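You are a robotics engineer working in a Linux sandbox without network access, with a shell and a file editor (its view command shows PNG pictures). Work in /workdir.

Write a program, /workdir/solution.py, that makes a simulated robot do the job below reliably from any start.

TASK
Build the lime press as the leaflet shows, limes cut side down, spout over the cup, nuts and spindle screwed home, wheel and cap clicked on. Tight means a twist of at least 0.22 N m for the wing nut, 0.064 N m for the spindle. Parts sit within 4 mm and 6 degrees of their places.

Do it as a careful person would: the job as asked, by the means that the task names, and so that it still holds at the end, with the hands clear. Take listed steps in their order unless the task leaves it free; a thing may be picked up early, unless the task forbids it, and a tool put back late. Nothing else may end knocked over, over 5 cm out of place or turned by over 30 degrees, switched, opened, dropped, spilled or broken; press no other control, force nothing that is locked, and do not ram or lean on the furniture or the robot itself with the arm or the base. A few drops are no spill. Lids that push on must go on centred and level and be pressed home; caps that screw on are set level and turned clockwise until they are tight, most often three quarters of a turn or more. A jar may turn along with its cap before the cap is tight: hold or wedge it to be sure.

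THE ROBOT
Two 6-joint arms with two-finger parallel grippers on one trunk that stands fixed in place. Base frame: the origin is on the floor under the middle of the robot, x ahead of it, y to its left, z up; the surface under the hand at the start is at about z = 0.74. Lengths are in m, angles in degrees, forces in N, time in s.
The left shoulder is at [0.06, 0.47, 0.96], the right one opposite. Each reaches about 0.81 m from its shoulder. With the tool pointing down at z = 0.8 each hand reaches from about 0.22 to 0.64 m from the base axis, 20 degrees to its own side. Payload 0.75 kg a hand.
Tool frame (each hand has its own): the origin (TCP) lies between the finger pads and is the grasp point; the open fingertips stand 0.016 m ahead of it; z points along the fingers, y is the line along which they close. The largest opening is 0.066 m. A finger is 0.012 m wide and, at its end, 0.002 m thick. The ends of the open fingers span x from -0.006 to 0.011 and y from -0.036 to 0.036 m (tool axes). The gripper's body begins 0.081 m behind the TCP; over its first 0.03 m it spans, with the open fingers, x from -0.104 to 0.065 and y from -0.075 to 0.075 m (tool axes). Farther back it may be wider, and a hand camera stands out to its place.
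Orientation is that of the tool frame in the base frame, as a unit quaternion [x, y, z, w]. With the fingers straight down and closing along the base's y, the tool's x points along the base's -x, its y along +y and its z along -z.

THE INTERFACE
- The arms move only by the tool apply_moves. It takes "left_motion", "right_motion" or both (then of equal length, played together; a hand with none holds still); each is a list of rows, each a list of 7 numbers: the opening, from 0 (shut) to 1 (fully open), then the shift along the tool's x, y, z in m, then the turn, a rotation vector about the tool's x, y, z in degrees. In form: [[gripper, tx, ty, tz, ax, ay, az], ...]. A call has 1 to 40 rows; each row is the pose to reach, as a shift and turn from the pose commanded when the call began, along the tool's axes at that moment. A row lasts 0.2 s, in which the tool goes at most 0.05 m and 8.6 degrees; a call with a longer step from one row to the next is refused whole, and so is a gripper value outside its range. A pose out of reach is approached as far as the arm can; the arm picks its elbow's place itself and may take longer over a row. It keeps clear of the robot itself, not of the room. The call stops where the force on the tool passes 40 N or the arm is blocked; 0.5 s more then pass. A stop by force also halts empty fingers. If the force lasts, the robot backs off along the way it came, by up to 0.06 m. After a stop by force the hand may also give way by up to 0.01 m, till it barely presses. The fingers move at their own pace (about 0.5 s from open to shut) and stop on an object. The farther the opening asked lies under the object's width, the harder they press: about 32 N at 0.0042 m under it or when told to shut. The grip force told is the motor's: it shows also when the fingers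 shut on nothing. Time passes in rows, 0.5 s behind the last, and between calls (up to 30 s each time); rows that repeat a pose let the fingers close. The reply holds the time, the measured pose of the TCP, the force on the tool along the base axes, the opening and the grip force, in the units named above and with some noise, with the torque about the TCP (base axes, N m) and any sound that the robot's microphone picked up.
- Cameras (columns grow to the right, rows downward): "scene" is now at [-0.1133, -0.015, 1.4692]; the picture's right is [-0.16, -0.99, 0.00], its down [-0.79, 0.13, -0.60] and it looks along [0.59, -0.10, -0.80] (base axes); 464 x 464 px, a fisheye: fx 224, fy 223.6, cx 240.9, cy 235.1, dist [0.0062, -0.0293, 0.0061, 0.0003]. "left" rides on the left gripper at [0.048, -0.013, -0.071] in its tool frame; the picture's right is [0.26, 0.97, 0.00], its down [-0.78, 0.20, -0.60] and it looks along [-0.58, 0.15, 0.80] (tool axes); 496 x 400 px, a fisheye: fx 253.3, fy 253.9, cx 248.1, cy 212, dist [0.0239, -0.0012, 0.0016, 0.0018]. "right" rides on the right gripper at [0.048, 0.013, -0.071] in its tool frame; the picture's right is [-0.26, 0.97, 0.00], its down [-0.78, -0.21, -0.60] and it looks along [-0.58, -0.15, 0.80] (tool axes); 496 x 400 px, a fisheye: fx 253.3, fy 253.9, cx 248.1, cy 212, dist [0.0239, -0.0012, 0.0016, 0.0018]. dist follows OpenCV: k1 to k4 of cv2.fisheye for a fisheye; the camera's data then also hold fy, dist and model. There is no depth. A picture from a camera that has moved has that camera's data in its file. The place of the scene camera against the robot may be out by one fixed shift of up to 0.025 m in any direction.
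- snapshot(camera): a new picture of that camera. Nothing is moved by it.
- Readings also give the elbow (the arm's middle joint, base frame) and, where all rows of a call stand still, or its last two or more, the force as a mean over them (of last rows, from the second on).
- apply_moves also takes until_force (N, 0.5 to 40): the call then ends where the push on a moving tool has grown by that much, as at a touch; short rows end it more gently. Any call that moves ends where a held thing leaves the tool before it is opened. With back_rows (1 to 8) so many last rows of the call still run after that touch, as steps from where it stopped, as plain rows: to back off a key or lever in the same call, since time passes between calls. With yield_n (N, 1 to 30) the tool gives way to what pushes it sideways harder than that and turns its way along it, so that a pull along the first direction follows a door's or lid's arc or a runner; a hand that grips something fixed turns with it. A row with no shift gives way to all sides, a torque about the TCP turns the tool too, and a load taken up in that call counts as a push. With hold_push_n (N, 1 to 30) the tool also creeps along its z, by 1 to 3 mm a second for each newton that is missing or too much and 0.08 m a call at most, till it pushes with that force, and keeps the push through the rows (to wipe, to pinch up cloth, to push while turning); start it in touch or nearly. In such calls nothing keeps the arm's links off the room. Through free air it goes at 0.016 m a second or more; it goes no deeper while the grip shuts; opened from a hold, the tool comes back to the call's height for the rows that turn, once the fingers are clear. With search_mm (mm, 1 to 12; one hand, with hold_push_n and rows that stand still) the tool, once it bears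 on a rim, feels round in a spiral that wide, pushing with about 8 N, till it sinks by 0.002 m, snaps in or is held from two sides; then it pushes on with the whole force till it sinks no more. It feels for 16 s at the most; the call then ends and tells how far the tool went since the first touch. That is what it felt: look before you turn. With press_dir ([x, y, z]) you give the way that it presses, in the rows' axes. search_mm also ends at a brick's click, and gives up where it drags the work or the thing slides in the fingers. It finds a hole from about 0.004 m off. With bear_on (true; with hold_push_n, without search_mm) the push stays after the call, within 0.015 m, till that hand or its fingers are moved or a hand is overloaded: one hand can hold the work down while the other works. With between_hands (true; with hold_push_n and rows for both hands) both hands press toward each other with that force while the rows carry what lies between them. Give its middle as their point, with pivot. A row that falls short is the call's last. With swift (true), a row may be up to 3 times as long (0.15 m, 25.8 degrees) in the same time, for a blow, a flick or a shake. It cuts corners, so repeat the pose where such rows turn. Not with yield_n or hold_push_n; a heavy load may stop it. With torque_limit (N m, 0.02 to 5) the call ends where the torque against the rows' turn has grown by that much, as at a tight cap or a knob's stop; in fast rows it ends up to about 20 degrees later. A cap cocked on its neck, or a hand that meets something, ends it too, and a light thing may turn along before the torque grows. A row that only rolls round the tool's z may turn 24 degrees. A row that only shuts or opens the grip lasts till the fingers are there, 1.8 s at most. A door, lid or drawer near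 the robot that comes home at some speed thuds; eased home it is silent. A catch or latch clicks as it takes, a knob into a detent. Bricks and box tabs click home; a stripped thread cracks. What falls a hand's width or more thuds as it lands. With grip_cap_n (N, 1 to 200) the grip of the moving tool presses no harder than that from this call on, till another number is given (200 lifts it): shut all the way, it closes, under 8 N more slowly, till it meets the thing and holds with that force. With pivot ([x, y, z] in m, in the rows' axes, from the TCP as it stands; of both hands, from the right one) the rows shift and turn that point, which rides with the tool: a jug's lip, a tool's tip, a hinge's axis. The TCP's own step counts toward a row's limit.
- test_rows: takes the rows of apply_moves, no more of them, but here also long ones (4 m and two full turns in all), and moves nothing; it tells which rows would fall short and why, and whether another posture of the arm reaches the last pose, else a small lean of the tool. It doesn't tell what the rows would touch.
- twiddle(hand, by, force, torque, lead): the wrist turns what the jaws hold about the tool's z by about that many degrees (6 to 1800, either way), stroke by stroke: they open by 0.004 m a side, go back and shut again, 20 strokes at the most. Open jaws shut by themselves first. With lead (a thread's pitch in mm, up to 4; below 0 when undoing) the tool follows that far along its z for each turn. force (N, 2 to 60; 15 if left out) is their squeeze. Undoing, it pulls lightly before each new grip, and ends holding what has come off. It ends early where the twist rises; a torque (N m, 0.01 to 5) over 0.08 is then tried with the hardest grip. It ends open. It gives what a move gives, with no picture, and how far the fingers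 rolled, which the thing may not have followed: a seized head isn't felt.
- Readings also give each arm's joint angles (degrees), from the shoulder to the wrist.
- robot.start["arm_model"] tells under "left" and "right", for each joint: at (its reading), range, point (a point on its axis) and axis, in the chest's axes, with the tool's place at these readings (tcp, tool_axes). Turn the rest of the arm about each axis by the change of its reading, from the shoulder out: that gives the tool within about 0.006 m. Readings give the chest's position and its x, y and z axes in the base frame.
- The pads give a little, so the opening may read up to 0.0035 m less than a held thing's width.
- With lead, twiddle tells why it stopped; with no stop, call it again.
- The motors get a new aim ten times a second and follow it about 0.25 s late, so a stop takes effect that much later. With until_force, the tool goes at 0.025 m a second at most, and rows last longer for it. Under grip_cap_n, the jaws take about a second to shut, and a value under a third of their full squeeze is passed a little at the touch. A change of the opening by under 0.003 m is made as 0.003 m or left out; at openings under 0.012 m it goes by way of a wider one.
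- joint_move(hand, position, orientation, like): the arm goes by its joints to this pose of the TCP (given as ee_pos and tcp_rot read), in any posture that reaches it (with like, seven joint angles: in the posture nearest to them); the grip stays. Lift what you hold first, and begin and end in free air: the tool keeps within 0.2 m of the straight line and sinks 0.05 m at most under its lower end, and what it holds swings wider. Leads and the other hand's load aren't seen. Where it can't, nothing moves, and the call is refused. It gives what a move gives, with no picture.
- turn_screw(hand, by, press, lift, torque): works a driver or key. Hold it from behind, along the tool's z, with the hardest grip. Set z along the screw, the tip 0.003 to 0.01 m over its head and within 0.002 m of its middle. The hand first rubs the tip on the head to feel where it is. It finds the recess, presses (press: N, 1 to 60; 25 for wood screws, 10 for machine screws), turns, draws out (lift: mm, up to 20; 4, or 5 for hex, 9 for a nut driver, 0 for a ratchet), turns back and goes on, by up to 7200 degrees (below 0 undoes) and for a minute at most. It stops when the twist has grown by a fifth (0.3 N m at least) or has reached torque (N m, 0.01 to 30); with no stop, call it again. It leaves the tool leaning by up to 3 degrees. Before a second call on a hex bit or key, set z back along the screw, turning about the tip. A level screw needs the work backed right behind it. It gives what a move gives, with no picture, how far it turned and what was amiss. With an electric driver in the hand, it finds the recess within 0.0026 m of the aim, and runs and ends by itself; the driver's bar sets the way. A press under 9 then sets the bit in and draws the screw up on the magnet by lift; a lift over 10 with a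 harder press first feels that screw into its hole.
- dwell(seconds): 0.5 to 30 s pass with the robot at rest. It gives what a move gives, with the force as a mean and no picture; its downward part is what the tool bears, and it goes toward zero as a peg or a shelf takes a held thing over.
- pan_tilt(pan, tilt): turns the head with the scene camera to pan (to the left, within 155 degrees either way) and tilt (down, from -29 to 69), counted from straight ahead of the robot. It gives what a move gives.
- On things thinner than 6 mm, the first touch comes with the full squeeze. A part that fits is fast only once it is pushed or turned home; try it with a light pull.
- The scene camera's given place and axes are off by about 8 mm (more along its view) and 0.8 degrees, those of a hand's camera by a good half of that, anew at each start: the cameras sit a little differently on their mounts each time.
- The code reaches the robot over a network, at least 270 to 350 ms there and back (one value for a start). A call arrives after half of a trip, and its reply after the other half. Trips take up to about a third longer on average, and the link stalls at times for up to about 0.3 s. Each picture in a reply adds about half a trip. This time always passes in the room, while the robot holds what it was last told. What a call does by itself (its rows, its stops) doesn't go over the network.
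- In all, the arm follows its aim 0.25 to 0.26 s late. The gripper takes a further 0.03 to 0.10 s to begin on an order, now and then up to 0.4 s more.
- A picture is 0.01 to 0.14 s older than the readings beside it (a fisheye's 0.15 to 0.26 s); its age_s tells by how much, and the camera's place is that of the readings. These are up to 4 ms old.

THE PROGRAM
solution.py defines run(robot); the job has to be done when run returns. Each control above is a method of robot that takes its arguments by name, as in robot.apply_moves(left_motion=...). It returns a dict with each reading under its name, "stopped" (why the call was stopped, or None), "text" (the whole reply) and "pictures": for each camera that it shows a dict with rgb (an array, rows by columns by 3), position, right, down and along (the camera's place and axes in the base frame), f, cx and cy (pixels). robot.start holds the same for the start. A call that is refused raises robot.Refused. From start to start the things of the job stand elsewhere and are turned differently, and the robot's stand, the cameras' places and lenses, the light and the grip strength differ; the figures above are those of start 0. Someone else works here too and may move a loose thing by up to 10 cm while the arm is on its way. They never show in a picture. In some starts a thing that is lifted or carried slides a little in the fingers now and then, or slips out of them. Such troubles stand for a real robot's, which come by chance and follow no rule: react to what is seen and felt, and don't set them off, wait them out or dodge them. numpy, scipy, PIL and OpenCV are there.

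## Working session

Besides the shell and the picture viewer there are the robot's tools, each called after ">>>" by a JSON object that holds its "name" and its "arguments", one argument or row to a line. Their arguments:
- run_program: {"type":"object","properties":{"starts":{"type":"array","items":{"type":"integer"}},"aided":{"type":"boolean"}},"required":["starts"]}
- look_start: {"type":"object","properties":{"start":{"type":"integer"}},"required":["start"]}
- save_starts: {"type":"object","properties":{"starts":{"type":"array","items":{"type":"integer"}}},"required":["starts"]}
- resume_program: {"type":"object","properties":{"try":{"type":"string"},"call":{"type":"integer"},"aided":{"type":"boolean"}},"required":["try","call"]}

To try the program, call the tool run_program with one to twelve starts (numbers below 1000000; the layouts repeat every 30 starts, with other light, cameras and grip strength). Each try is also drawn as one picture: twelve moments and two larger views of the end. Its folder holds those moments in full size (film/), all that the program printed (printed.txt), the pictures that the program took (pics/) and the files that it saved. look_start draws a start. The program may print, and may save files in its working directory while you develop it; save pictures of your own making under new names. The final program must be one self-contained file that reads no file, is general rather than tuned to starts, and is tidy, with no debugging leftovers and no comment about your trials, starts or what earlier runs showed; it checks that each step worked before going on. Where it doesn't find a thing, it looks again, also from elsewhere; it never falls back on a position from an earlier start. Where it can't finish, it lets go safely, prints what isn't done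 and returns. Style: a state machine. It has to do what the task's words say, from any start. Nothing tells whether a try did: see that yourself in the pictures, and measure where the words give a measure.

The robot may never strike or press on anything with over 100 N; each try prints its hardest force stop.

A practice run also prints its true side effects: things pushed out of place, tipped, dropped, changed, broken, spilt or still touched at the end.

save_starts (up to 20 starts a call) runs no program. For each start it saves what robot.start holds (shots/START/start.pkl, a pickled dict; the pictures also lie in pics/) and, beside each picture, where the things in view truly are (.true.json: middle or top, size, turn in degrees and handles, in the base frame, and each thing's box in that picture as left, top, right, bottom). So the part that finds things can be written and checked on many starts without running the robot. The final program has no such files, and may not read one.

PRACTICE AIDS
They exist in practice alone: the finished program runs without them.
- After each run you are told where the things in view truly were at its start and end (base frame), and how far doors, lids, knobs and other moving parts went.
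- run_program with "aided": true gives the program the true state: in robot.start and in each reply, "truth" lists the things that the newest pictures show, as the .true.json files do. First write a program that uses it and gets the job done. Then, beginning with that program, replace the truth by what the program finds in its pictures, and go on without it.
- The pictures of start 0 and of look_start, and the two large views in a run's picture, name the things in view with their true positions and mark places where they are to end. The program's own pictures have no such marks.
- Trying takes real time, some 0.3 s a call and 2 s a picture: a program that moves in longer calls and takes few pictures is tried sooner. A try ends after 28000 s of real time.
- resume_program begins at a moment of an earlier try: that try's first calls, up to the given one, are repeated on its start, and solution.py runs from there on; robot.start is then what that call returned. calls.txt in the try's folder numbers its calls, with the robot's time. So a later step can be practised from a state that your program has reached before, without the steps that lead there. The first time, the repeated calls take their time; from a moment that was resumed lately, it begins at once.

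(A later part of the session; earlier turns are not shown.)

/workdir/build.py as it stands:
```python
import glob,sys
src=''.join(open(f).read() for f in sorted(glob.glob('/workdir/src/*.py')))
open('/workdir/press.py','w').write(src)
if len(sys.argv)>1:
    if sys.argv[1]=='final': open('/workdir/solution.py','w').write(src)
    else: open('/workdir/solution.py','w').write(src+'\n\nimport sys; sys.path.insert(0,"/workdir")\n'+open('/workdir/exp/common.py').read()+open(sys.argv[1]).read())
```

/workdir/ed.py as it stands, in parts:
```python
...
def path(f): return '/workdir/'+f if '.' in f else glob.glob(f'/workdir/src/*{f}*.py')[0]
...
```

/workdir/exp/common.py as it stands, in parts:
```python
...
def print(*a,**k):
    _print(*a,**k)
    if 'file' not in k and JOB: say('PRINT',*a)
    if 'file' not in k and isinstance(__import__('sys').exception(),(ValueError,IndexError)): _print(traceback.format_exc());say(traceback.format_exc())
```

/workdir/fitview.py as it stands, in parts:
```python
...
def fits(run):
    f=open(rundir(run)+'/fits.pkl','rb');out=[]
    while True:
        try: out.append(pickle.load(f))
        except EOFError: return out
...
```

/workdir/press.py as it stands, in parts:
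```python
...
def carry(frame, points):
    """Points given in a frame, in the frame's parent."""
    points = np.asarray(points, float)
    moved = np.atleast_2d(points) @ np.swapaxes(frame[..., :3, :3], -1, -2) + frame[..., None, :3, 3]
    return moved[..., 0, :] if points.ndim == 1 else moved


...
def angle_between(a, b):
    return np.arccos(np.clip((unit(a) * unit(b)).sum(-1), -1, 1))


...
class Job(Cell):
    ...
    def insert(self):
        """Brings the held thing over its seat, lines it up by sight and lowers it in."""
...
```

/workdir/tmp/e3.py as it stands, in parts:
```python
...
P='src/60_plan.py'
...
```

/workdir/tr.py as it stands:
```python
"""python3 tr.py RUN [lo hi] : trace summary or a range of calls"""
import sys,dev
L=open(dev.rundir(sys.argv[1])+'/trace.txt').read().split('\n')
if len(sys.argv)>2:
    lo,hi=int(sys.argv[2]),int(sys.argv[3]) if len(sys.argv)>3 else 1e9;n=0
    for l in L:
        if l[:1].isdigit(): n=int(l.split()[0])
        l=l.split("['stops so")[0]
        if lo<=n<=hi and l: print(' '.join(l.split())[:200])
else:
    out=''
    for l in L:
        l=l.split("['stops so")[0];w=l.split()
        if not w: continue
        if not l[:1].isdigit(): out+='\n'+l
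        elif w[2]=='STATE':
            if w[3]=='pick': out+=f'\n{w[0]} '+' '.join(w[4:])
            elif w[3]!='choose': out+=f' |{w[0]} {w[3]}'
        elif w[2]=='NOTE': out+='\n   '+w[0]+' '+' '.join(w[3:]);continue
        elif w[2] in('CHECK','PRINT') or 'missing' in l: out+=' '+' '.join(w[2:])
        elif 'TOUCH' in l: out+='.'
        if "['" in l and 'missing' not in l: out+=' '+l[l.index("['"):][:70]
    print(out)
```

```bash
cd /workdir; cat > /tmp/t13.py <<'E'
import sys; sys.path.insert(0,'/workdir')
import numpy as np, press as P, fitview as fv, off, re, glob, os
np.set_printoptions(precision=1,suppress=True)
rows=[]
for d in sorted(sum([glob.glob('/workdir/runs/%s*'%r) for r in sys.argv[1].split(',')],[])):
    run=os.path.basename(d);L=open(d+'/trace.txt').read().split('\n');F=fv.fits(run)
    for i,l in enumerate(L):
        w=l.split()
        if len(w)>7 and w[2]=='STATE' and w[3]=='pick' and w[5]=='nut' and w[6]=='stage':
            n=int(w[0]);j=i+1
            while j<len(L) and 'STATE' not in L[j]: j+=1
            seg=L[i:j];T=[s for s in seg if 'TOUCH' in s]
            if not T: continue
            m=int(T[0].split()[0])
            f=[f for f in F if f['name']=='nut' and n<f['views'][-1][0]<m][-1];fr=f['frame'];vt=f['views'][-1][2]
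            lean=P.angle_between(vt[:3,2],-P.Z)/P.DEG
            ax=vt[:3,:3].T@fr[:3,2]
            nums=[float(x) for x in re.findall(r'-?\d+\.\d*',T[0].split('err')[1])]
            op=[s for s in seg if ' open ' in s]
            op=op[0].split('->')[1].split()[0] if op else '-'
            k=j+1
            while k<len(L) and 'STATE' not in L[k]: k+=1
            H=[s for s in L[j:k] if 'HELD' in s]
            pr=[s for s in L[i+1:k] if 'PRINT' in s]
            roll=np.degrees(np.arcsin(np.abs(fr[2,:2]).min())) 
            rows.append((w[7],'up' if abs(fr[2,2])>.7 else 'ly',round(lean),f"{run[:3]}.{run[-2:]} {m} {w[4][0]} {w[8]} ax{ax[[0,2]]} roll{roll:.0f} z{P.carry(fr,np.array([0,0,.016]))[2]*1e3:.1f} s{f['score']:.2f} err{np.array(nums[:3])} Fz{nums[8]} op{op}",'FAIL' if pr else ' '.join(H[0].split()[6:-1]) if H else ''))
for r in sorted(rows): print(*r)
E
python3 build.py >/dev/null; python3 /tmp/t13.py 043
```

```text
w11 ly 0 043.43 724 r lean90 ax[-0. -0.] roll19 z748.4 s0.37 err[-0.6  2.1 -5.7] Fz11.1 op10.5 0.35 [-0.7 0.6 0.1] [-0.2 0.2 0.3]
w11 ly 0 043.48 664 r lean90 ax[0.1 0. ] roll19 z748.2 s0.36 err[0.  0.4 0.9] Fz1.8 op10.6 0.13 [-1.4 -0.3 3.1] [-1.3 -4.1 -1.6]
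w11 ly 20 043.42 801 r lean90 ax[-0. -0.] roll0 z749.0 s0.30 err[ 0.2 -0.4  0. ] Fz6.9 op10.6 0.21 [-2. -0.4 -0.6] [ 0.5 0.7 -1.5]
w11 ly 20 043.42 927 r lean90 ax[-0.  0.] roll0 z748.3 s0.35 err[-0.1 -0.7  0. ] Fz4.7 op10.8 0.35 [ 0.7 0.3 -0. ] [ 0.2 -1.3 -0.6]
w17 up 0 043.42 963 r lean0 ax[ 0. -1.] roll0 z756.9 s0.38 err[-0.8  1.  -2.4] Fz2.7 op15.9 0.28 [-0.3 0.6 -0.1] [ 2.4 0.6 -0.5]
w17 up 0 043.49 682 r lean0 ax[-0. -1.] roll0 z754.9 s0.41 err[ 0.6 -0.2  0.3] Fz3.4 op15.8 0.27 [-0.1 0.3 1. ] [ 0.8 1.2 -7.1]
w17 up 0 043.52 746 r lean0 ax[-0. -1.] roll0 z762.4 s0.45 err[-0.4 -0.6 -0.8] Fz2.1 op15.9 0.41 [-0.1 0.4 0.4] [ 0.2 -0.2 -0.1]
w17 up 0 043.53 769 r lean0 ax[-0. -1.] roll0 z756.3 s0.45 err[-0.2 -1.1 -0.4] Fz2.6 op15.7 0.46 [-0.1 0.1 -0. ] [-0.1 0.2 0.9]
w17 up 10 043.56 824 r lean10 ax[-0.2 -1. ] roll0 z755.1 s0.37 err[ 0.5 -1.  -0.7] Fz3.8 op16.0 0.43 [-0.5 0.2 0.3] [-0.1 0.2 1.1]
w17 up 20 043.45 698 r lean20 ax[-0.3 -0.9] roll0 z764.1 s0.41 err[-0.2 -0.2 -1.1] Fz3.6 op16.0 0.42 [-0.4 -0.1 -0.1] [-0.5 -0. -0.7]
w34 ly 35 043.49 652 r lean66 ax[-0.6 -0.4] roll19 z756.4 s0.39 err[ 1.1 -0.5 -0.3] Fz5.4 op31.7 0.33 [-0.4 1.1 0.4] [ 0.8 0. -0.7]
w39 ly 0 043.52 732 r lean90 ax[1. 0.] roll19 z754.9 s0.43 err[-0.9 -0.2 -0.5] Fz2.3 op12.6 FAIL
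w39 ly 1 043.53 755 r lean90 ax[-1. -0.] roll19 z748.9 s0.44 err[0.  1.  0.5] Fz3.7 op1.0 FAIL
w39 ly 20 043.51 624 r lean110 ax[0.9 0.3] roll19 z756.5 s0.39 err[ 0.4  0.2 -0.5] Fz2.4 op10.2 FAIL
w39 ly 35 043.43 858 r lean55 ax[-0.8 -0.6] roll0 z748.6 s0.36 err[ 0.9 -0.1 -1.7] Fz8.9 op38.6 0.45 [-0.1 -0. 0.3] [-0. 0.8 0.3]
w39 ly 35 043.49 668 r lean55 ax[-0.8 -0.6] roll19 z748.1 s0.32 err[ 0.8 -0.3 -0.8] Fz6.9 op2.9 FAIL
w39 ly 35 043.49 783 r lean55 ax[-0.8 -0.6] roll0 z748.0 s0.27 err[ 1.6 -0.5 -0.7] Fz12.4 op38.3 0.45 [-1. -0.3 2. ] [-0.3 -1.5 0.7]
w39 ly 35 043.51 729 r lean55 ax[-0.9 -0.5] roll0 z748.1 s0.43 err[ 1.   0.4 -3. ] Fz9.6 op38.4 0.50 [-0.3 -0.4 -0.7] [-0.8 -8.2 -0.6]
w39 ly 35 043.52 857 r lean55 ax[-0.8 -0.6] roll19 z755.9 s0.34 err[ 0.3 -0.4 -1.4] Fz7.5 op37.7 0.47 [-0.7 0.1 2. ] [4.7 3.1 0.2]
w39 ly 35 043.53 623 r lean55 ax[-0.8 -0.6] roll0 z749.5 s0.36 err[ 0.5  0.6 -1.4] Fz13.6 op38.5 0.45 [-0.1 0. 0.5] [ 0. -0.2 -0.3]
w39 ly 35 043.53 741 r lean55 ax[-0.8 -0.6] roll19 z748.6 s0.47 err[ 1.2 -0.7 -1.8] Fz7.7 op0.0 FAIL
w39 ly 35 043.56 695 r lean55 ax[-0.9 -0.5] roll1 z746.8 s0.43 err[ 1.6  0.1 -1.5] Fz8.0 op38.4 0.38 [0.1 0.2 0.1] [-0.3 -1.6 0.7]
w39 ly 35 043.56 810 r lean55 ax[-0.8 -0.6] roll19 z748.3 s0.31 err[ 2.   0.9 -0.1] Fz4.6 op12.9 FAIL
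w39 ly 44 043.42 818 l lean46 ax[ 0.7 -0.7] roll19 z750.4 s0.34 err[-2.8 -0.9 -2.2] Fz8.9 op2.8 FAIL
w39 ly 44 043.42 943 r lean46 ax[ 0.7 -0.7] roll19 z749.5 s0.37 err[-1.4  1.4 -1.9] Fz9.7 op37.5 FAIL
w39 ly 44 043.43 740 r lean46 ax[-0.7 -0.7] roll19 z747.6 s0.47 err[ 2.  -0.5 -2.5] Fz9.3 op2.7 FAIL
w39 ly 44 043.45 790 r lean46 ax[-0.7 -0.7] roll0 z749.1 s0.37 err[ 1.7  0.  -1.3] Fz6.6 op38.4 0.46 [ 0.1 -0.2 0.3] [ 0.3 -0.9 -0.3]
w39 ly 44 043.48 681 r lean46 ax[-0.7 -0.7] roll19 z749.2 s0.33 err[ 1.3  1.3 -0.9] Fz4.8 op13.7 FAIL
w39 ly 44 043.52 839 r lean46 ax[-0.7 -0.7] roll0 z756.3 s0.39 err[ 0.9 -0.4 -0.5] Fz4.2 op8.9 FAIL
w39 ly 44 043.53 724 r lean46 ax[ 0.7 -0.7] roll0 z749.1 s0.43 err[-1.3 -0.4 -1.6] Fz5.5 op38.5 FAIL
w39 ly 44 043.56 794 r lean46 ax[-0.7 -0.7] roll0 z747.3 s0.34 err[ 0.9 -0.7 -1.4] Fz15.3 op45.6 FAIL
w39 ly 50 043.45 684 r lean40 ax[ 0.6 -0.8] roll18 z756.3 s0.41 err[-2.3  0.5 -1.1] Fz5.9 op0.0 FAIL
w39 up 0 043.42 836 r lean0 ax[-0. -1.] roll0 z756.4 s0.43 err[-0.6 -0.  -0.4] Fz1.3 op38.2 0.33 [-0.1 0.4 -0.2] [-0. -0.4 -0. ]
w39 up 0 043.43 754 r lean0 ax[ 0. -1.] roll0 z755.6 s0.38 err[ 0.  -0.2 -0.6] Fz3.1 op38.2 0.35 [-0.1 0.3 -0.2] [ 0.3 -0.2 -0.2]
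w39 up 15 043.51 639 r lean15 ax[-0.3 -1. ] roll0 z765.6 s0.44 err[1.5 0.8 1.2] Fz1.7 op37.8 0.49 [ 0. -0.1 -0. ] [ 0.1 -1.4 -0.2]
```

```bash
cd /workdir; python3 /tmp/t13.py 042,03 | grep " ly " | cut -c1-135; cat src/15_shapes.py | head -5 >/dev/null; ls runs | awk -F_ '{print $1}' | uniq | tr '\n' ' '
```

```text
003 004 005 006 007 008 009 010 011 012 013 014 015 016 017 018 019 020 021 022 023 024 025 026 027 028 029 030 031 032 033 034 035 036 037 038 039 040 041 042 043 mock Traceback (most recent call last):
  File "/tmp/t13.py", line 6, in <module>
    run=os.path.basename(d);L=open(d+'/trace.txt').read().split('\n');F=fv.fits(run)
                              ~~~~^^^^^^^^^^^^^^^^
FileNotFoundError: [Errno 2] No such file or directory: '/workdir/runs/039_start0/trace.txt'
```

```bash
cd /workdir; cat mont.py | head -30; cat fitview.py | head -60; ls runs/043_start52 | head -20; ls runs/043_start52/pics | head -5
```

```text
import sys,glob,cv2,numpy as np
from dev import snaps
def mont(items,out,cols=3,s=1.25,box=None):
    ims=[]
    for lab,f in items:
        im=cv2.imread(f) if isinstance(f,str) else f
        if isinstance(f,str) and 'scene' not in f and '/pics/' in f: im=im[::-1,::-1]
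        if box: im=im[box[1]:box[3],box[0]:box[2]]
        im=cv2.resize(im,None,fx=s,fy=s,interpolation=cv2.INTER_CUBIC)
        cv2.putText(im,str(lab),(5,20),0,0.6,(0,0,255),2);ims.append(im)
    H=max(i.shape[0] for i in ims);W=max(i.shape[1] for i in ims)
    ims=[np.pad(i,((0,H-i.shape[0]),(0,W-i.shape[1]),(0,0))) for i in ims]
    cols=min(cols,len(ims))
    while len(ims)%cols: ims.append(ims[0]*0)
    cv2.imwrite(out,np.vstack([np.hstack(ims[i:i+cols]) for i in range(0,len(ims),cols)]))
if __name__=='__main__':
    # run ids cols scale [box]
    a=sys.argv;S=snaps(a[1]);it=[]
    for n in a[2].split(','):
        lo,hi=(int(n.split('-')[0]),int(n.split('-')[-1]))
        it+=[(s['n'],s['file']) for s in S if lo<=s['n']<=hi]
    mont(it,'tmp/a.png',int(a[3]),float(a[4]),box=tuple(map(int,a[5].split(','))) if len(a)>5 else None)
"""python3 fitview.py RUN n1,n2,.. [name] [width_m] : pictures with fitted overlay (fit whose last view is n)"""
import sys,pickle,cv2,numpy as np,off,press as P
from dev import rundir,snaps
def fits(run):
    f=open(rundir(run)+'/fits.pkl','rb');out=[]
    while True:
        try: out.append(pickle.load(f))
        except EOFError: return out
class A: pass
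def view(run,rec,S=None):
    n,frame,tool,op,side,mount=rec;S=S or {s['n']:s for s in snaps(run)};s=S[n]
    pic=dict(s['c']);pic['rgb']=cv2.imread(s['file'])[...,::-1];v=P.View(pic);v.frame=frame;v.tool=tool;v.opening=op;a=A();a.mount=mount;a.side=side;v.arm=a;v.n=n;return v
if __name__=='__main__':
    import os;os.system('rm -f /workdir/tmp/a.png')
    run=sys.argv[1];F=fits(run);ims=[];name=sys.argv[3] if len(sys.argv)>3 else None;w=float(sys.argv[4]) if len(sys.argv)>4 else None
    plain=len(sys.argv)>5
    for n in map(int,sys.argv[2].split(',')):
        n=min({v[0] for f in F for v in f['views']},key=lambda k:abs(k-n))
        fs=[f for f in F if n in [v[0] for v in f['views']]];fs=[f for f in fs if f['views'][-1][0]==n] or fs
        last={}
        for f in fs: last[f['name'],f['held']]=f
        v=view(run,next(r for r in fs[0]['views'] if r[0]==n));items=[(P.KINDS[f['name']],f['frame']) for f in last.values()]
        c=[P.carry(f['frame'],P.KINDS[f['name']].middle) for f in last.values() if f['name']==name]
        ims.append(off.overlay(v,items,c[0] if c else None,w,size=500))
        if plain: ims.append(off.overlay(v,[],c[0] if c else None,w,size=500))
    off.tile(ims,3 if not plain else 4)
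calls.txt
ck_1007.pkl
ck_1054.pkl
ck_1059.pkl
ck_106.pkl
ck_1063.pkl
ck_1075.pkl
ck_1082.pkl
ck_1092.pkl
ck_1108.pkl
ck_1118.pkl
ck_113.pkl
ck_1147.pkl
ck_1152.pkl
ck_1163.pkl
ck_1170.pkl
ck_1180.pkl
ck_1192.pkl
ck_1203.pkl
ck_1207.pkl
000_left.json
000_left.png
000_right.json
000_right.png
000_scene.json
```

```bash
cd /workdir; python3 /tmp/t13.py 042,032,033,034,035,036,037,038 | grep " ly " | cut -c1-135; python3 tr.py 043.52 728 750 | cut -c1-150; python3 fitview.py 043.52 728,730,741,743 nut 0.09 1
```

```text
w11 ly 0 042.36 885 r lean90 ax[ 0. -0.] roll5 z748.8 s0.33 err[ 0.5  0.2 -1.3] Fz2.4 op10.7 0.20 [-0.8 -0.6 -0. ] [-0.1 0.1 -0.3]
w11 ly 4 036.59 776 r lean90 ax[ 0. -0.] roll18 z748.8 s0.42 err[ 0.1 -0.3 -0.4] Fz1.5 op10.7 0.31 [ 0.2 -0.1 0.1] [ 0.4 -1.3 -0.7]
w11 ly 5 038.38 900 r lean90 ax[ 0.  -0.1] roll18 z748.6 s0.25 err[0.2 0.4 0.9] Fz2.3 op10.6 0.29 [0.8 0.2 0. ] [ 0.2 -0.9 -0.4]
w11 ly 18 033.46 745 l lean90 ax[-0. -0.] roll17 z747.8 s0.40 err[ 0.8  0.6 -0.5] Fz2.2 op10.6 0.41 [-0.2 0. 0. ] [-0.1 -0.4 0.5]
w11 ly 18 038.38 879 r lean90 ax[-0.  0.] roll19 z747.6 s0.32 err[-1.5 -0.8  1.1] Fz3.6 op10.8 FAIL
w11 ly 35 036.59 755 r lean90 ax[-0. -0.] roll0 z749.3 s0.37 err[-2.6  0.5 -0.3] Fz1.9 op10.0 FAIL
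w11 ly 35 037.89 767 r lean90 ax[ 0.  -0.1] roll0 z750.7 s0.32 err[ 1.4 -1.6  1.6] Fz3.4 op10.7 0.37 [-0.3 0.3 0.5] [ 1.8 -1.9 -1.6]
w11 ly 52 042.39 667 r lean90 ax[0. 0.] roll18 z748.3 s0.41 err[ 0.   0.7 -0.8] Fz3.3 op10.3 0.35 [-0.2 0. 0. ] [-0.2 -0.4 0.6]
w38 ly 35 034.50 871 r lean57 ax[-0.8 -0.5] roll1 z748.7 s0.47 err[ 0.2 -0.  -0.1] Fz1.9 op38.0 0.37 [-0.2 -0.4 0.1] [-0.1 0.7 0.5]
w38 ly 50 033.46 717 r lean136 ax[-0.6  0.7] roll0 z745.8 s0.36 err[-0.3 -0.   0.3] Fz4.4 op38.1 FAIL
w39 ly 0 038.38 772 l lean90 ax[-1.  -0.2] roll1 z748.6 s0.29 err[ 0.5  0.1 -1.1] Fz3.0 op0.0 FAIL
w39 ly 0 042.31 789 r lean90 ax[1. 0.] roll0 z747.7 s0.42 err[-0.7 -0.  -0.5] Fz3.0 op38.6 0.39 [-0.7 0.3 -0.2] [-0.1 -0.3 0.5]
w39 ly 0 042.32 875 r lean90 ax[1. 0.] roll0 z748.8 s0.30 err[ 0.8 -1.   1.5] Fz2.6 op38.5 0.43 [-0.1 0.4 0.4] [ 0.2 0.1 -0.6]
w39 ly 0 042.35 776 r lean90 ax[ 1. -0.] roll0 z756.3 s0.38 err[ 0.8 -0.6  1.9] Fz2.7 op2.8 FAIL
w39 ly 0 042.36 867 r lean90 ax[-1. -0.] roll0 z748.2 s0.34 err[-0.6  0.2 -0.5] Fz2.8 op38.5 FAIL
w39 ly 0 042.41 759 r lean90 ax[1. 0.] roll0 z748.5 s0.36 err[-0.6  0.1 -0. ] Fz2.3 op8.9 FAIL
w39 ly 20 042.35 637 r lean110 ax[0.9 0.5] roll0 z748.5 s0.33 err[ 1.1 -0.1  0.9] Fz4.1 op38.4 0.38 [ 0.4 -0.1 0.2] [0.1 8.7 0.7]
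w39 ly 20 042.36 720 r lean110 ax[0.9 0.3] roll0 z748.8 s0.29 err[-0.7 -0.3  0.1] Fz3.0 op38.5 0.35 [-0.8 -0.1 0.1] [ 0. 0.2 -0.1]
w39 ly 20 042.41 784 r lean110 ax[0.9 0.3] roll0 z748.3 s0.32 err[ 0.7 -0.9  2. ] Fz2.8 op37.6 0.44 [-1.2 0.2 -0.3] [-0.2 -0.1 -0.1]
w39 ly 30 042.32 777 r lean60 ax[-0.9 -0.5] roll0 z748.5 s0.45 err[-0.2  0.5 -0.5] Fz2.9 op38.5 0.45 [ 0.5 0.4 -1. ] [-1.3 2.1 0.9]
w39 ly 30 042.39 803 r lean60 ax[-0.9 -0.5] roll6 z747.8 s0.38 err[ 1.2  0.2 -1.5] Fz5.6 op38.2 0.48 [ 0.5 -0.1 0.4] [-0.2 -0.4 0.5]
w39 ly 40 033.46 762 r lean50 ax[ 0.8 -0.6] roll3 z747.0 s0.28 err[-0.1 -0.2 -1. ] Fz5.5 op38.1 0.29 [-1.2 0.2 -0.1] [ 0.5 1.8 -0.5]
w39 ly 40 033.46 852 r lean50 ax[-0.8 -0.6] roll0 z748.3 s0.37 err[-0.8  0.4 -0. ] Fz3.3 op38.4 0.40 [ 0.1 -0. 0.6] [ 0.4 -0.8 -0.9]
w39 ly 40 035.58 630 r lean130 ax[-0.8  0.6] roll1 z753.5 s0.39 err[-5.3 -1.3 -3.2] Fz2.6 op38.0 0.47 [-0.9 1.6 -0.2] [5.1 1.8 6.6]
w39 ly 40 035.58 647 r lean50 ax[ 0.8 -0.7] roll17 z745.6 s0.41 err[-3.9 -1.1 -5.5] Fz18.2 op38.6 0.36 [-2. -0.1 -0.5] [ 0.6 -1. -0.4]
w39 ly 40 037.89 783 r lean50 ax[ 0.8 -0.6] roll0 z749.4 s0.23 err[-0.5  0.8 -0.1] Fz3.4 op37.2 0.17 [-1. 0.1 -0.2] [0.3 0.3 0.3]
w39 ly 40 038.38 115 l lean50 ax[ 0.8 -0.6] roll0 z748.4 s0.38 err[ 0.2  0.7 -1.3] Fz3.1 op38.5 0.44 [-0.5 -0.3 -0. ] [-0.4 -0.1 0.8]
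w39 ly 40 038.38 917 l lean50 ax[ 0.8 -0.6] roll0 z747.9 s0.26 err[ 0.2 -1.  -1. ] Fz3.9 op37.6 0.46 [ 0.2 0.1 -1.7] [-9.4 1.5 9.2]
w39 ly 40 042.34 680 r lean50 ax[-0.8 -0.6] roll0 z748.6 s0.33 err[ 0.5 -0.9 -0.4] Fz3.6 op38.5 0.51 [-0.1 0. 0.6] [-0.1 -0.8 0.3]
w39 ly 40 042.35 678 r lean50 ax[-0.8 -0.6] roll1 z747.9 s0.26 err[ 0.3 -0.3  0.4] Fz4.0 op2.8 FAIL
w39 ly 40 042.36 746 r lean50 ax[-0.7 -0.6] roll0 z748.1 s0.29 err[-0.2  0.3 -1.1] Fz3.3 op9.2 FAIL
w39 ly 40 042.36 759 r lean50 ax[ 0.8 -0.6] roll5 z747.4 s0.24 err[-0.2  0.1 -0.8] Fz6.4 op0.0 FAIL
w39 ly 40 042.37 657 r lean50 ax[-0.8 -0.6] roll4 z756.3 s0.32 err[-0.1 -0.8 -0.4] Fz5.2 op38.1 0.45 [-0.6 0.5 1.1] [-3.3 -7.1 -2.2]
w39 ly 40 042.39 645 r lean50 ax[-0.9 -0.5] roll0 z748.2 s0.41 err[ 2.2  4.5 -5.5] Fz16.1 op0.0 FAIL
w39 ly 40 042.39 684 r lean50 ax[ 0.8 -0.6] roll0 z748.3 s0.32 err[ 0.4 -0.2  0.3] Fz2.4 op2.7 FAIL
w39 ly 40 042.41 717 r lean130 ax[-0.8  0.6] roll0 z750.0 s0.41 err[-0.3 -0.9 -0.7] Fz3.1 op38.5 0.43 [ 0.3 0.3 -0.2] [0.3 0.6 0.1]
w39 ly 40 042.41 734 r lean50 ax[ 0.8 -0.6] roll0 z748.5 s0.25 err[-0.5  0.7  0.3] Fz2.8 op0.0 FAIL
w39 ly 41 034.50 889 l lean50 ax[ 0.8 -0.6] roll0 z748.1 s0.27 err[-1.6 -1.7 -1.4] Fz3.5 op37.7 0.31 [-3.2 0.7 1.6] [-0.1 17.7 -2. ]
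w39 ly 43 042.31 692 r lean50 ax[ 0.8 -0.6] roll18 z756.1 s0.35 err[-0.   0.1 -0. ] Fz5.2 op38.6 0.30 [-0.6 0.2 -0.2] [ 0. -0.6 1.1]
w39 ly 50 032.55 738 r lean40 ax[-0.6 -0.8] roll0 z748.6 s0.42 err[ 3.4  1.7 -3.5] Fz20.1 op38.5 0.47 [-0.4 -0.3 1.7] [ 1. -1.3 -3.4]
w39 ly 50 034.50 776 r lean40 ax[ 0.6 -0.8] roll0 z748.7 s0.45 err[ 0.5  0.3 -0.6] Fz4.4 op38.4 0.24 [-0.7 0.4 -0.1] [ 0.1 -0.1 0.7]
w39 ly 50 035.58 747 r lean40 ax[-0.6 -0.8] roll0 z749.9 s0.45 err[ 2.6  2.7 -3.5] Fz14.5 op38.5 0.56 [ 0.2 -0.5 1.1] [ 1. -0.8 -2.6]
w39 ly 50 036.59 666 r lean40 ax[ 0.6 -0.8] roll0 z755.8 s0.42 err[-0.  -0.8  0.1] Fz3.7 op38.5 0.34 [-0. 0.4 -0. ] [ 0.1 0.8 -0.4]
w39 ly 50 036.59 792 r lean40 ax[ 0.6 -0.8] roll0 z748.3 s0.29 err[-0.7  1.  -0.2] Fz3.9 op37.4 FAIL
w39 ly 50 037.89 671 r lean40 ax[ 0.6 -0.8] roll0 z756.3 s0.42 err[-0.  -0.2 -0.1] Fz4.1 op38.5 0.35 [-0.4 0.3 0.1] [ 0.2 0.6 -0.4]
w39 ly 50 042.31 806 r lean40 ax[-0.6 -0.8] roll10 z748.6 s0.41 err[ 3.8 -4.5 -4.9] Fz17.3 op8.3 FAIL
w39 ly 50 042.31 825 r lean40 ax[ 0.6 -0.8] roll0 z747.7 s0.26 err[0.  0.2 0.2] Fz4.3 op37.3 0.27 [-0.3 0.5 -0.1] [-0.1 0.7 0. ]
w39 ly 50 042.32 891 r lean40 ax[ 0.6 -0.8] roll17 z747.5 s0.46 err[-4.4  2.4 -4.2] Fz13.7 op38.5 0.31 [-1.5 0.5 -0.3] [-0.3 0.1 0.6]
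w39 ly 50 042.34 770 r lean40 ax[-0.6 -0.8] roll0 z748.1 s0.49 err[ 2.9 -1.9 -3. ] Fz11.0 op38.5 0.46 [0.1 0.2 2.1] [-1. -1.9 2.9]
w39 ly 50 042.35 657 r lean40 ax[-0.6 -0.8] roll0 z748.6 s0.22 err[ 4.8  2.  -2.5] Fz11.2 op8.8 FAIL
w39 ly 50 042.36 736 r lean40 ax[-0.6 -0.8] roll0 z748.3 s0.26 err[ 2.6  3.1 -3. ] Fz10.4 op9.0 FAIL
w39 ly 50 042.36 901 r lean40 ax[ 0.6 -0.8] roll17 z746.5 s0.42 err[-5.4  0.5 -4.6] Fz14.0 op38.5 0.30 [-1.6 0.4 -0.4] [-0.3 -1.1 0. ]
w39 ly 50 042.37 759 r lean40 ax[-0.6 -0.8] roll0 z747.3 s0.44 err[ 3.9 -1.2 -1.9] Fz18.6 op38.4 0.45 [-0.6 0.1 1.3] [ 0.1 -3. 1.4]
w39 ly 50 042.39 781 r lean40 ax[-0.7 -0.8] roll4 z747.8 s0.42 err[ 3.7 -2.6 -5.3] Fz13.9 op8.0 FAIL
w39 ly 50 042.41 807 r lean40 ax[ 0.6 -0.8] roll17 z748.4 s0.41 err[-4.8  1.7 -4.8] Fz15.3 op38.4 0.41 [-1.9 1.1 -1.4] [-1.6 -0.7 -2.3]
w39 ly 50 042.41 921 r lean40 ax[ 0.6 -0.8] roll0 z748.4 s0.40 err[-0.1  1.1  0.1] Fz3.4 op38.5 0.39 [-0.6 0.3 -0.2] [-0.2 -0. 0.7]
728 1712s/1548 fit nut [726, 728] 0.43 [-0.3 -0.4 0.9] [ 0. -0. 0.] 0.2s
729 1714s/1549 r 2 [ 604.2 -351.5 784.1] err [-0.1 0.3 0.6] [ 0.1 0. -0. ] F [-12.9 -3.1 1.4] op52.5
730 1716s/1550 r 5 [ 604.2 -351.5 766.4] err [ 0.6 -2.1 -0.7] [ 0.3 0.2 -0.1] F [-8.4 -1.5 2. ] op52.5
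731 1717s/1550 r 1 [ 604.2 -351.5 766.4] err [-0.4 0.9 2.1] [-0.2 0. 0.2] F [14.1 2.7 -4. ] op52.5
732 1719s/1551 r 2 TOUCH [ 604.2 -351.5 762.4] err [-0.9 -0.2 -0.5] [ 0.1 -0.2 0.1] F [-3.5 -0.2 2.3] op52.5
733 1720s/1552 r open 0.0 -> 12.6 sq32 moved [ 0.1 -0.2 0.3]
733 1720s/1552 PRINT pick: the nut isn't gripped
733 1720s/1552 STATE recover right nut stage w39 lean90
734 1722s/1552 r open 19.6 -> 19.6 sq0 moved [-0. 0. 0.2]
735 1724s/1553 r 4 [ 604.1 -350.5 792.5] err [-0.2 -0.2 2.1] [-0. -0.2 0.1] F [ 3.6 0.4 -5.3] op19.6
735 1724s/1553 STATE choose
735 1724s/1553 STATE search
736 1729s/1555 r 20 [ 597.6 -365.2 889.1] err [-0.4 -0.8 -0.2] [-0. -0. -0.1] F [-14.7 -2.6 -1.2] op65.9
738 1734s/1557 r 14 [ 623.6 -394.6 881.5] err [0.1 0.3 1.6] [-0.1 -0.1 0.1] F [-2.1 0.1 1.6] op65.9
739 1734s/1558 STATE locate
739 1734s/1570 [('leaflet', np.float64(0.32)), ('nut', np.float64(0.33))] missing []
739 1734s/1570 STATE choose
739 1734s/1577 STATE pick right nut stage w17 lean0
740 1750s/1581 r 8 [ 565.7 -333.6 810.9] err [-0.6 0.4 1. ] [ 0.1 -0.1 -0.2] F [1.5 0.8 3.1] op65.9
741 1750s/1582 fit nut [741] 0.44 [0.2 0.2 0.3] [0. 0. 0.7] 0.1s
742 1752s/1583 r 4 [ 595.1 -329.2 795.9] err [0.9 0.8 0. ] [-0.1 -0. 0.1] F [-7.2 -2.2 1.5] op31.1
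743 1752s/1584 fit nut [741, 743] 0.45 [-0.2 -0.2 0.6] [-0. 0. -0.3] 0.1s
744 1754s/1585 r 2 [ 595.3 -329. 791. ] err [ 0.7 -0.8 -0.9] [0. 0.2 0.3] F [-7.9 -2.7 2. ] op31.1
745 1757s/1586 r 6 [ 595.3 -329. 768.4] err [-0.3 -0.6 -0.1] [-0.1 0.1 -0.2] F [-0.6 0.2 2.4] op31.1
746 1759s/1586 r 3 TOUCH [ 595.3 -329. 764.4] err [-0.4 -0.6 -0.8] [ 0.1 -0. -0. ] F [2.3 0. 2.1] op31.1
747 1760s/1587 r open 0.0 -> 15.9 sq32 moved [-0.2 0. 0.5]
748 1762s/1588 r 4 [ 595.8 -328.3 789.7] err [0. 0.6 4.8] [-0.5 -0. 0. ] F [ 0.8 0.9 -5. ] op15.9
748 1762s/1588 STATE put_down right nut stage w17 lean0
749 1768s/1592 r 26 [317.5 -8.2 783.8] err [ 0.7 0.3 -0.4] [-0.1 -0.1 -0.2] F [1. 1.4 3.1] op15.9
750 1768s/1593 fit HELD nut [750] 0.41 [-0.1 0.4 0.4] [ 0.2 -0.2 -0.1] 0.1s
```

View /workdir/tmp/a.png

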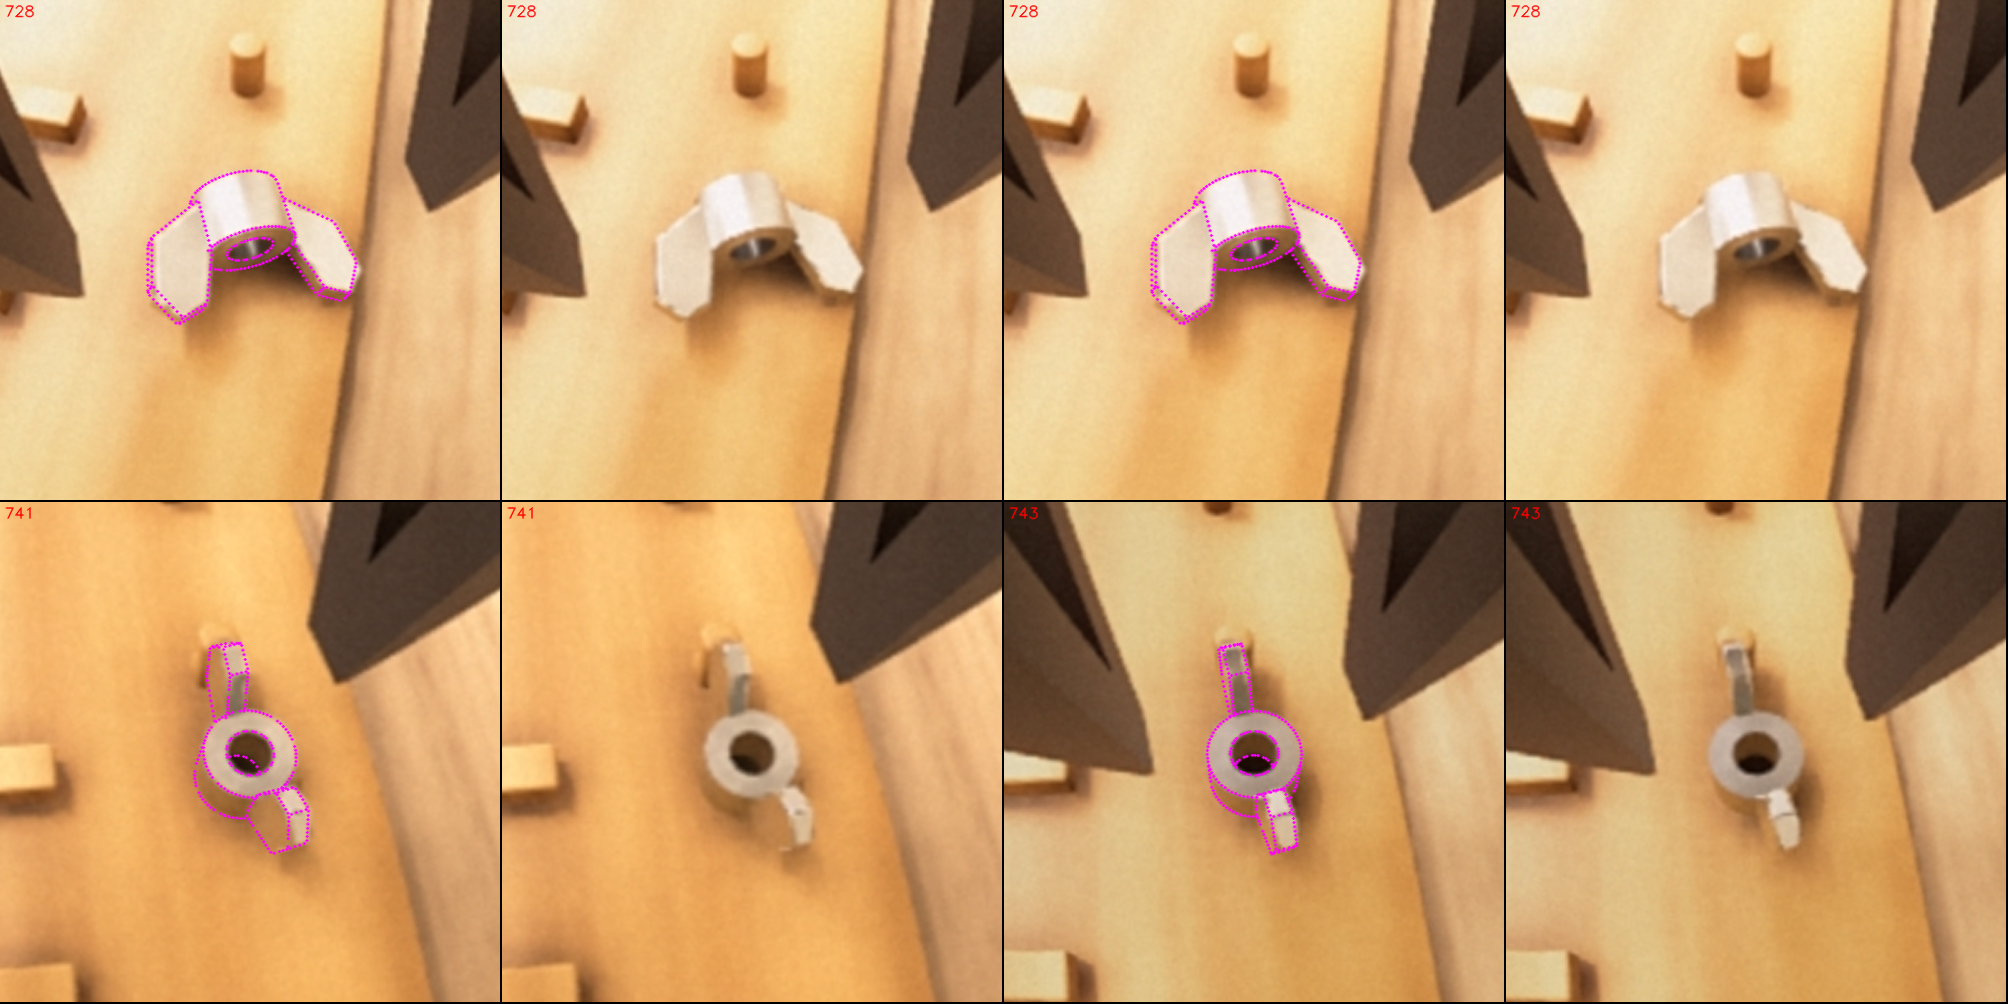

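```bash
cd /workdir; python3 tr.py 043.43 945 975 | cut -c1-170; python3 mont.py 043.43 950-972 4 0.9
```

```text
945 2121s/1945 l 4 [394.1 104.9 970.1] err [-0.1 0.5 3.2] [-0.5 0. -0.1] F [ 1.2 -0.8 -4.5] op49.9
945 2121s/1945 STATE check left nut seat w17 lean0
946 2122s/1945 l open 66.0 -> 65.9 sq0 moved [ 0.2 -0.2 -0.9]
949 2127s/1948 l 8 [380.6 132.1 972.9] err [-0.7 1.1 1.3] [0.1 0.1 0.1] F [ 1.7 -2.7 3.3] op65.9
950 2127s/1949 fit base [947, 950] 0.53 [-0. 0.1 -0.2] [0.1 0.1 0. ] 0.3s
950 2127s/1950 fit nut [947, 950] 0.38 [-0.6 -0.2 -0.3] [ -0.1 0.3 -27.7] 0.5s
950 2127s/1950 CHECK nut [-0.4 -0.4 0.3] [ 0. -0.3 -11.4] True
950 2127s/1950 STATE choose
950 2127s/1950 STATE centre
951 2133s/1953 l 16 [447.1 190.9 948.1] err [ 1.5 1.2 -2.8] [-0.1 -0.3 -0.1] F [ 1.5 -1.2 2.9] op65.9
953 2140s/1957 l 27 [427.5 174.7 947.5] err [-0.1 -1.5 -3.6] [-0. 0.3 -0. ] F [ 1.6 -0.6 3.7] op65.9
954 2140s/1958 fit base [952, 954] 0.41 [-0.5 -0.9 -0.4] [-0. 0.1 0. ] 0.2s
954 2140s/1959 fit ring [952, 954] 0.61 [ 0.6 -1.6 -0. ] [ 0.1 0. -0. ] 0.1s
954 2140s/1959 fit plate [952, 954] 0.50 [ 1.6 -2.9 -0.3] [-0. 0. 0.] 0.1s
954 2140s/1959 CENTRE ring[-1.4 -0.2 0.2] plate[-2.5 0.1 1.1]
954 2140s/1959 STATE nudge left plate seat w23 lean0
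955 2150s/1962 l 37 [406.4 200. 948.1] err [0.9 1.7 0.3] [ 0. -0.1 0.3] F [1.1 0. 3.8] op65.9
956 2150s/1963 fit plate [956] 0.43 [3.4 0.3 0.4] [ 3.1 -4.1 -0. ] 0.1s
957 2154s/1964 l 5 [433.8 189.5 913.1] err [ 1.1 -0.5 -0.3] [-0.1 -0.1 0.2] F [ 0.9 -0.7 2.6] op37.1
958 2154s/1966 fit plate [956, 958] 0.53 [-3. -0.1 -0.6] [-3.1 4. 0. ] 0.3s
959 2156s/1966 l 2 [433.9 187.6 909.3] err [ 0.5 0. -0.8] [-0.4 0. -0.3] F [-5.5 3.7 0.5] op37.1
960 2158s/1967 l 6 [433.9 187.6 886.3] err [-0.6 0.2 -0.5] [-0.1 0.1 -0.2] F [0.6 0.6 3.2] op37.1
961 2160s/1968 l 3 TOUCH [433.9 187.6 882.3] err [-0. 0. -0.6] [ 0. 0.1 -0.1] F [ 1. -0.8 3.2] op37.1
962 2161s/1968 l 1 [433.9 187.6 882.3] err [ 0. -0.2 -0.2] [ 0. 0.1 -0.1] F [ 0.3 -0.7 2.6] op37.1
963 2162s/1971 l open 24.0 -> 24.6 sq1 moved [-0. 0. 0.2]
964 2164s/1972 l open 37.0 -> 37.4 sq0 moved [ 0.5 -1.3 2.2]
965 2166s/1974 l 7 [432.8 188.7 942.8] err [ 1. -12.1 21.9] [ 4.1 0.7 -0.1] F [-14.1 10.6 -34.5] op37.4
965 2166s/1974 STATE choose
965 2166s/1974 STATE centre
966 2168s/1979 l 18 [447.9 191.5 948.6] err [ 33.5 -13.5 28.7] [ 4.3 3.6 74.5] F [ 2.8 -0.4 -22.8] op65.9 stopped in row 4 (left hand): the force on the tool passed its l
966 2168s/1979 PRINT centre: the left arm was stopped: stopped in row 4 (left hand): the force on the tool passed its limit at 40 N (the readings are from after the stop)
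966 2168s/1979 CENTRE ring[-1.4 -0.2 0.2] plate[-0. 0. 1.3]
966 2168s/1979 STATE recover
967 2170s/1982 l 4 [411.7 204.2 952.9] err [-3.3 -5.7 17.3] [3.2 0.6 0.6] F [ -7.8 5.1 -37. ] op65.9
967 2170s/1982 STATE choose
967 2170s/1982 STATE centre
969 2173s/1988 l 17 [447.9 191.5 948.6] err [ 51.9 -16.2 22.4] [10.8 10.1 74.9] F [ 4. -2.4 -21.6] op65.9 stopped in row 4 (left hand): the force on the tool passed its l
969 2173s/1988 PRINT centre: the left arm was stopped: stopped in row 4 (left hand): the force on the tool passed its limit at 40 N (the readings are from after the stop)
969 2173s/1988 CENTRE ring[-1.4 -0.2 0.2] plate[-0. 0. 1.3]
969 2173s/1988 STATE recover
970 2174s/1991 l 4 [396.5 213.5 960.8] err [-2.7 -0.9 16.6] [2.4 0.4 0.4] F [ -6.2 3.5 -37.9] op65.9
970 2174s/1991 STATE choose
970 2174s/1991 STATE centre
972 2177s/1997 l 18 [447.9 191.5 948.6] err [ 64.6 -19.1 20.6] [16.2 15.3 75.3] F [ 0. 1.4 -23.8] op65.9 stopped in row 3 (left hand): the force on the tool passed its li
972 2177s/1997 PRINT centre: the left arm was stopped: stopped in row 3 (left hand): the force on the tool passed its limit at 40 N (the readings are from after the stop)
972 2177s/1997 CENTRE ring[-1.4 -0.2 0.2] plate[-0. 0. 1.3]
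972 2177s/1997 STATE recover
973 2179s/1999 l 4 [385. 219.3 963.6] err [-3.1 0.8 14.8] [2.4 0.4 0.5] F [ -5.6 2.8 -38. ] op65.9
973 2179s/1999 STATE choose
973 2179s/2004 STATE pick right spindle stage w9 lean70
975 2185s/2016 l 24 [ 300. 400. 1030.] err [ -77.1 -175.4 93.5] [ 16.4 34.2 113.8] F [ 2.3 -0.4 -25.7] op65.9 stopped in row 3 (left hand): the force on the tool passed i
975 2185s/2016 PRINT pick: the left arm was stopped: stopped in row 3 (left hand): the force on the tool passed its limit at 40 N (the readings are from after the stop); 
975 2185s/2016 STATE recover right spindle stage w9 lean70
```

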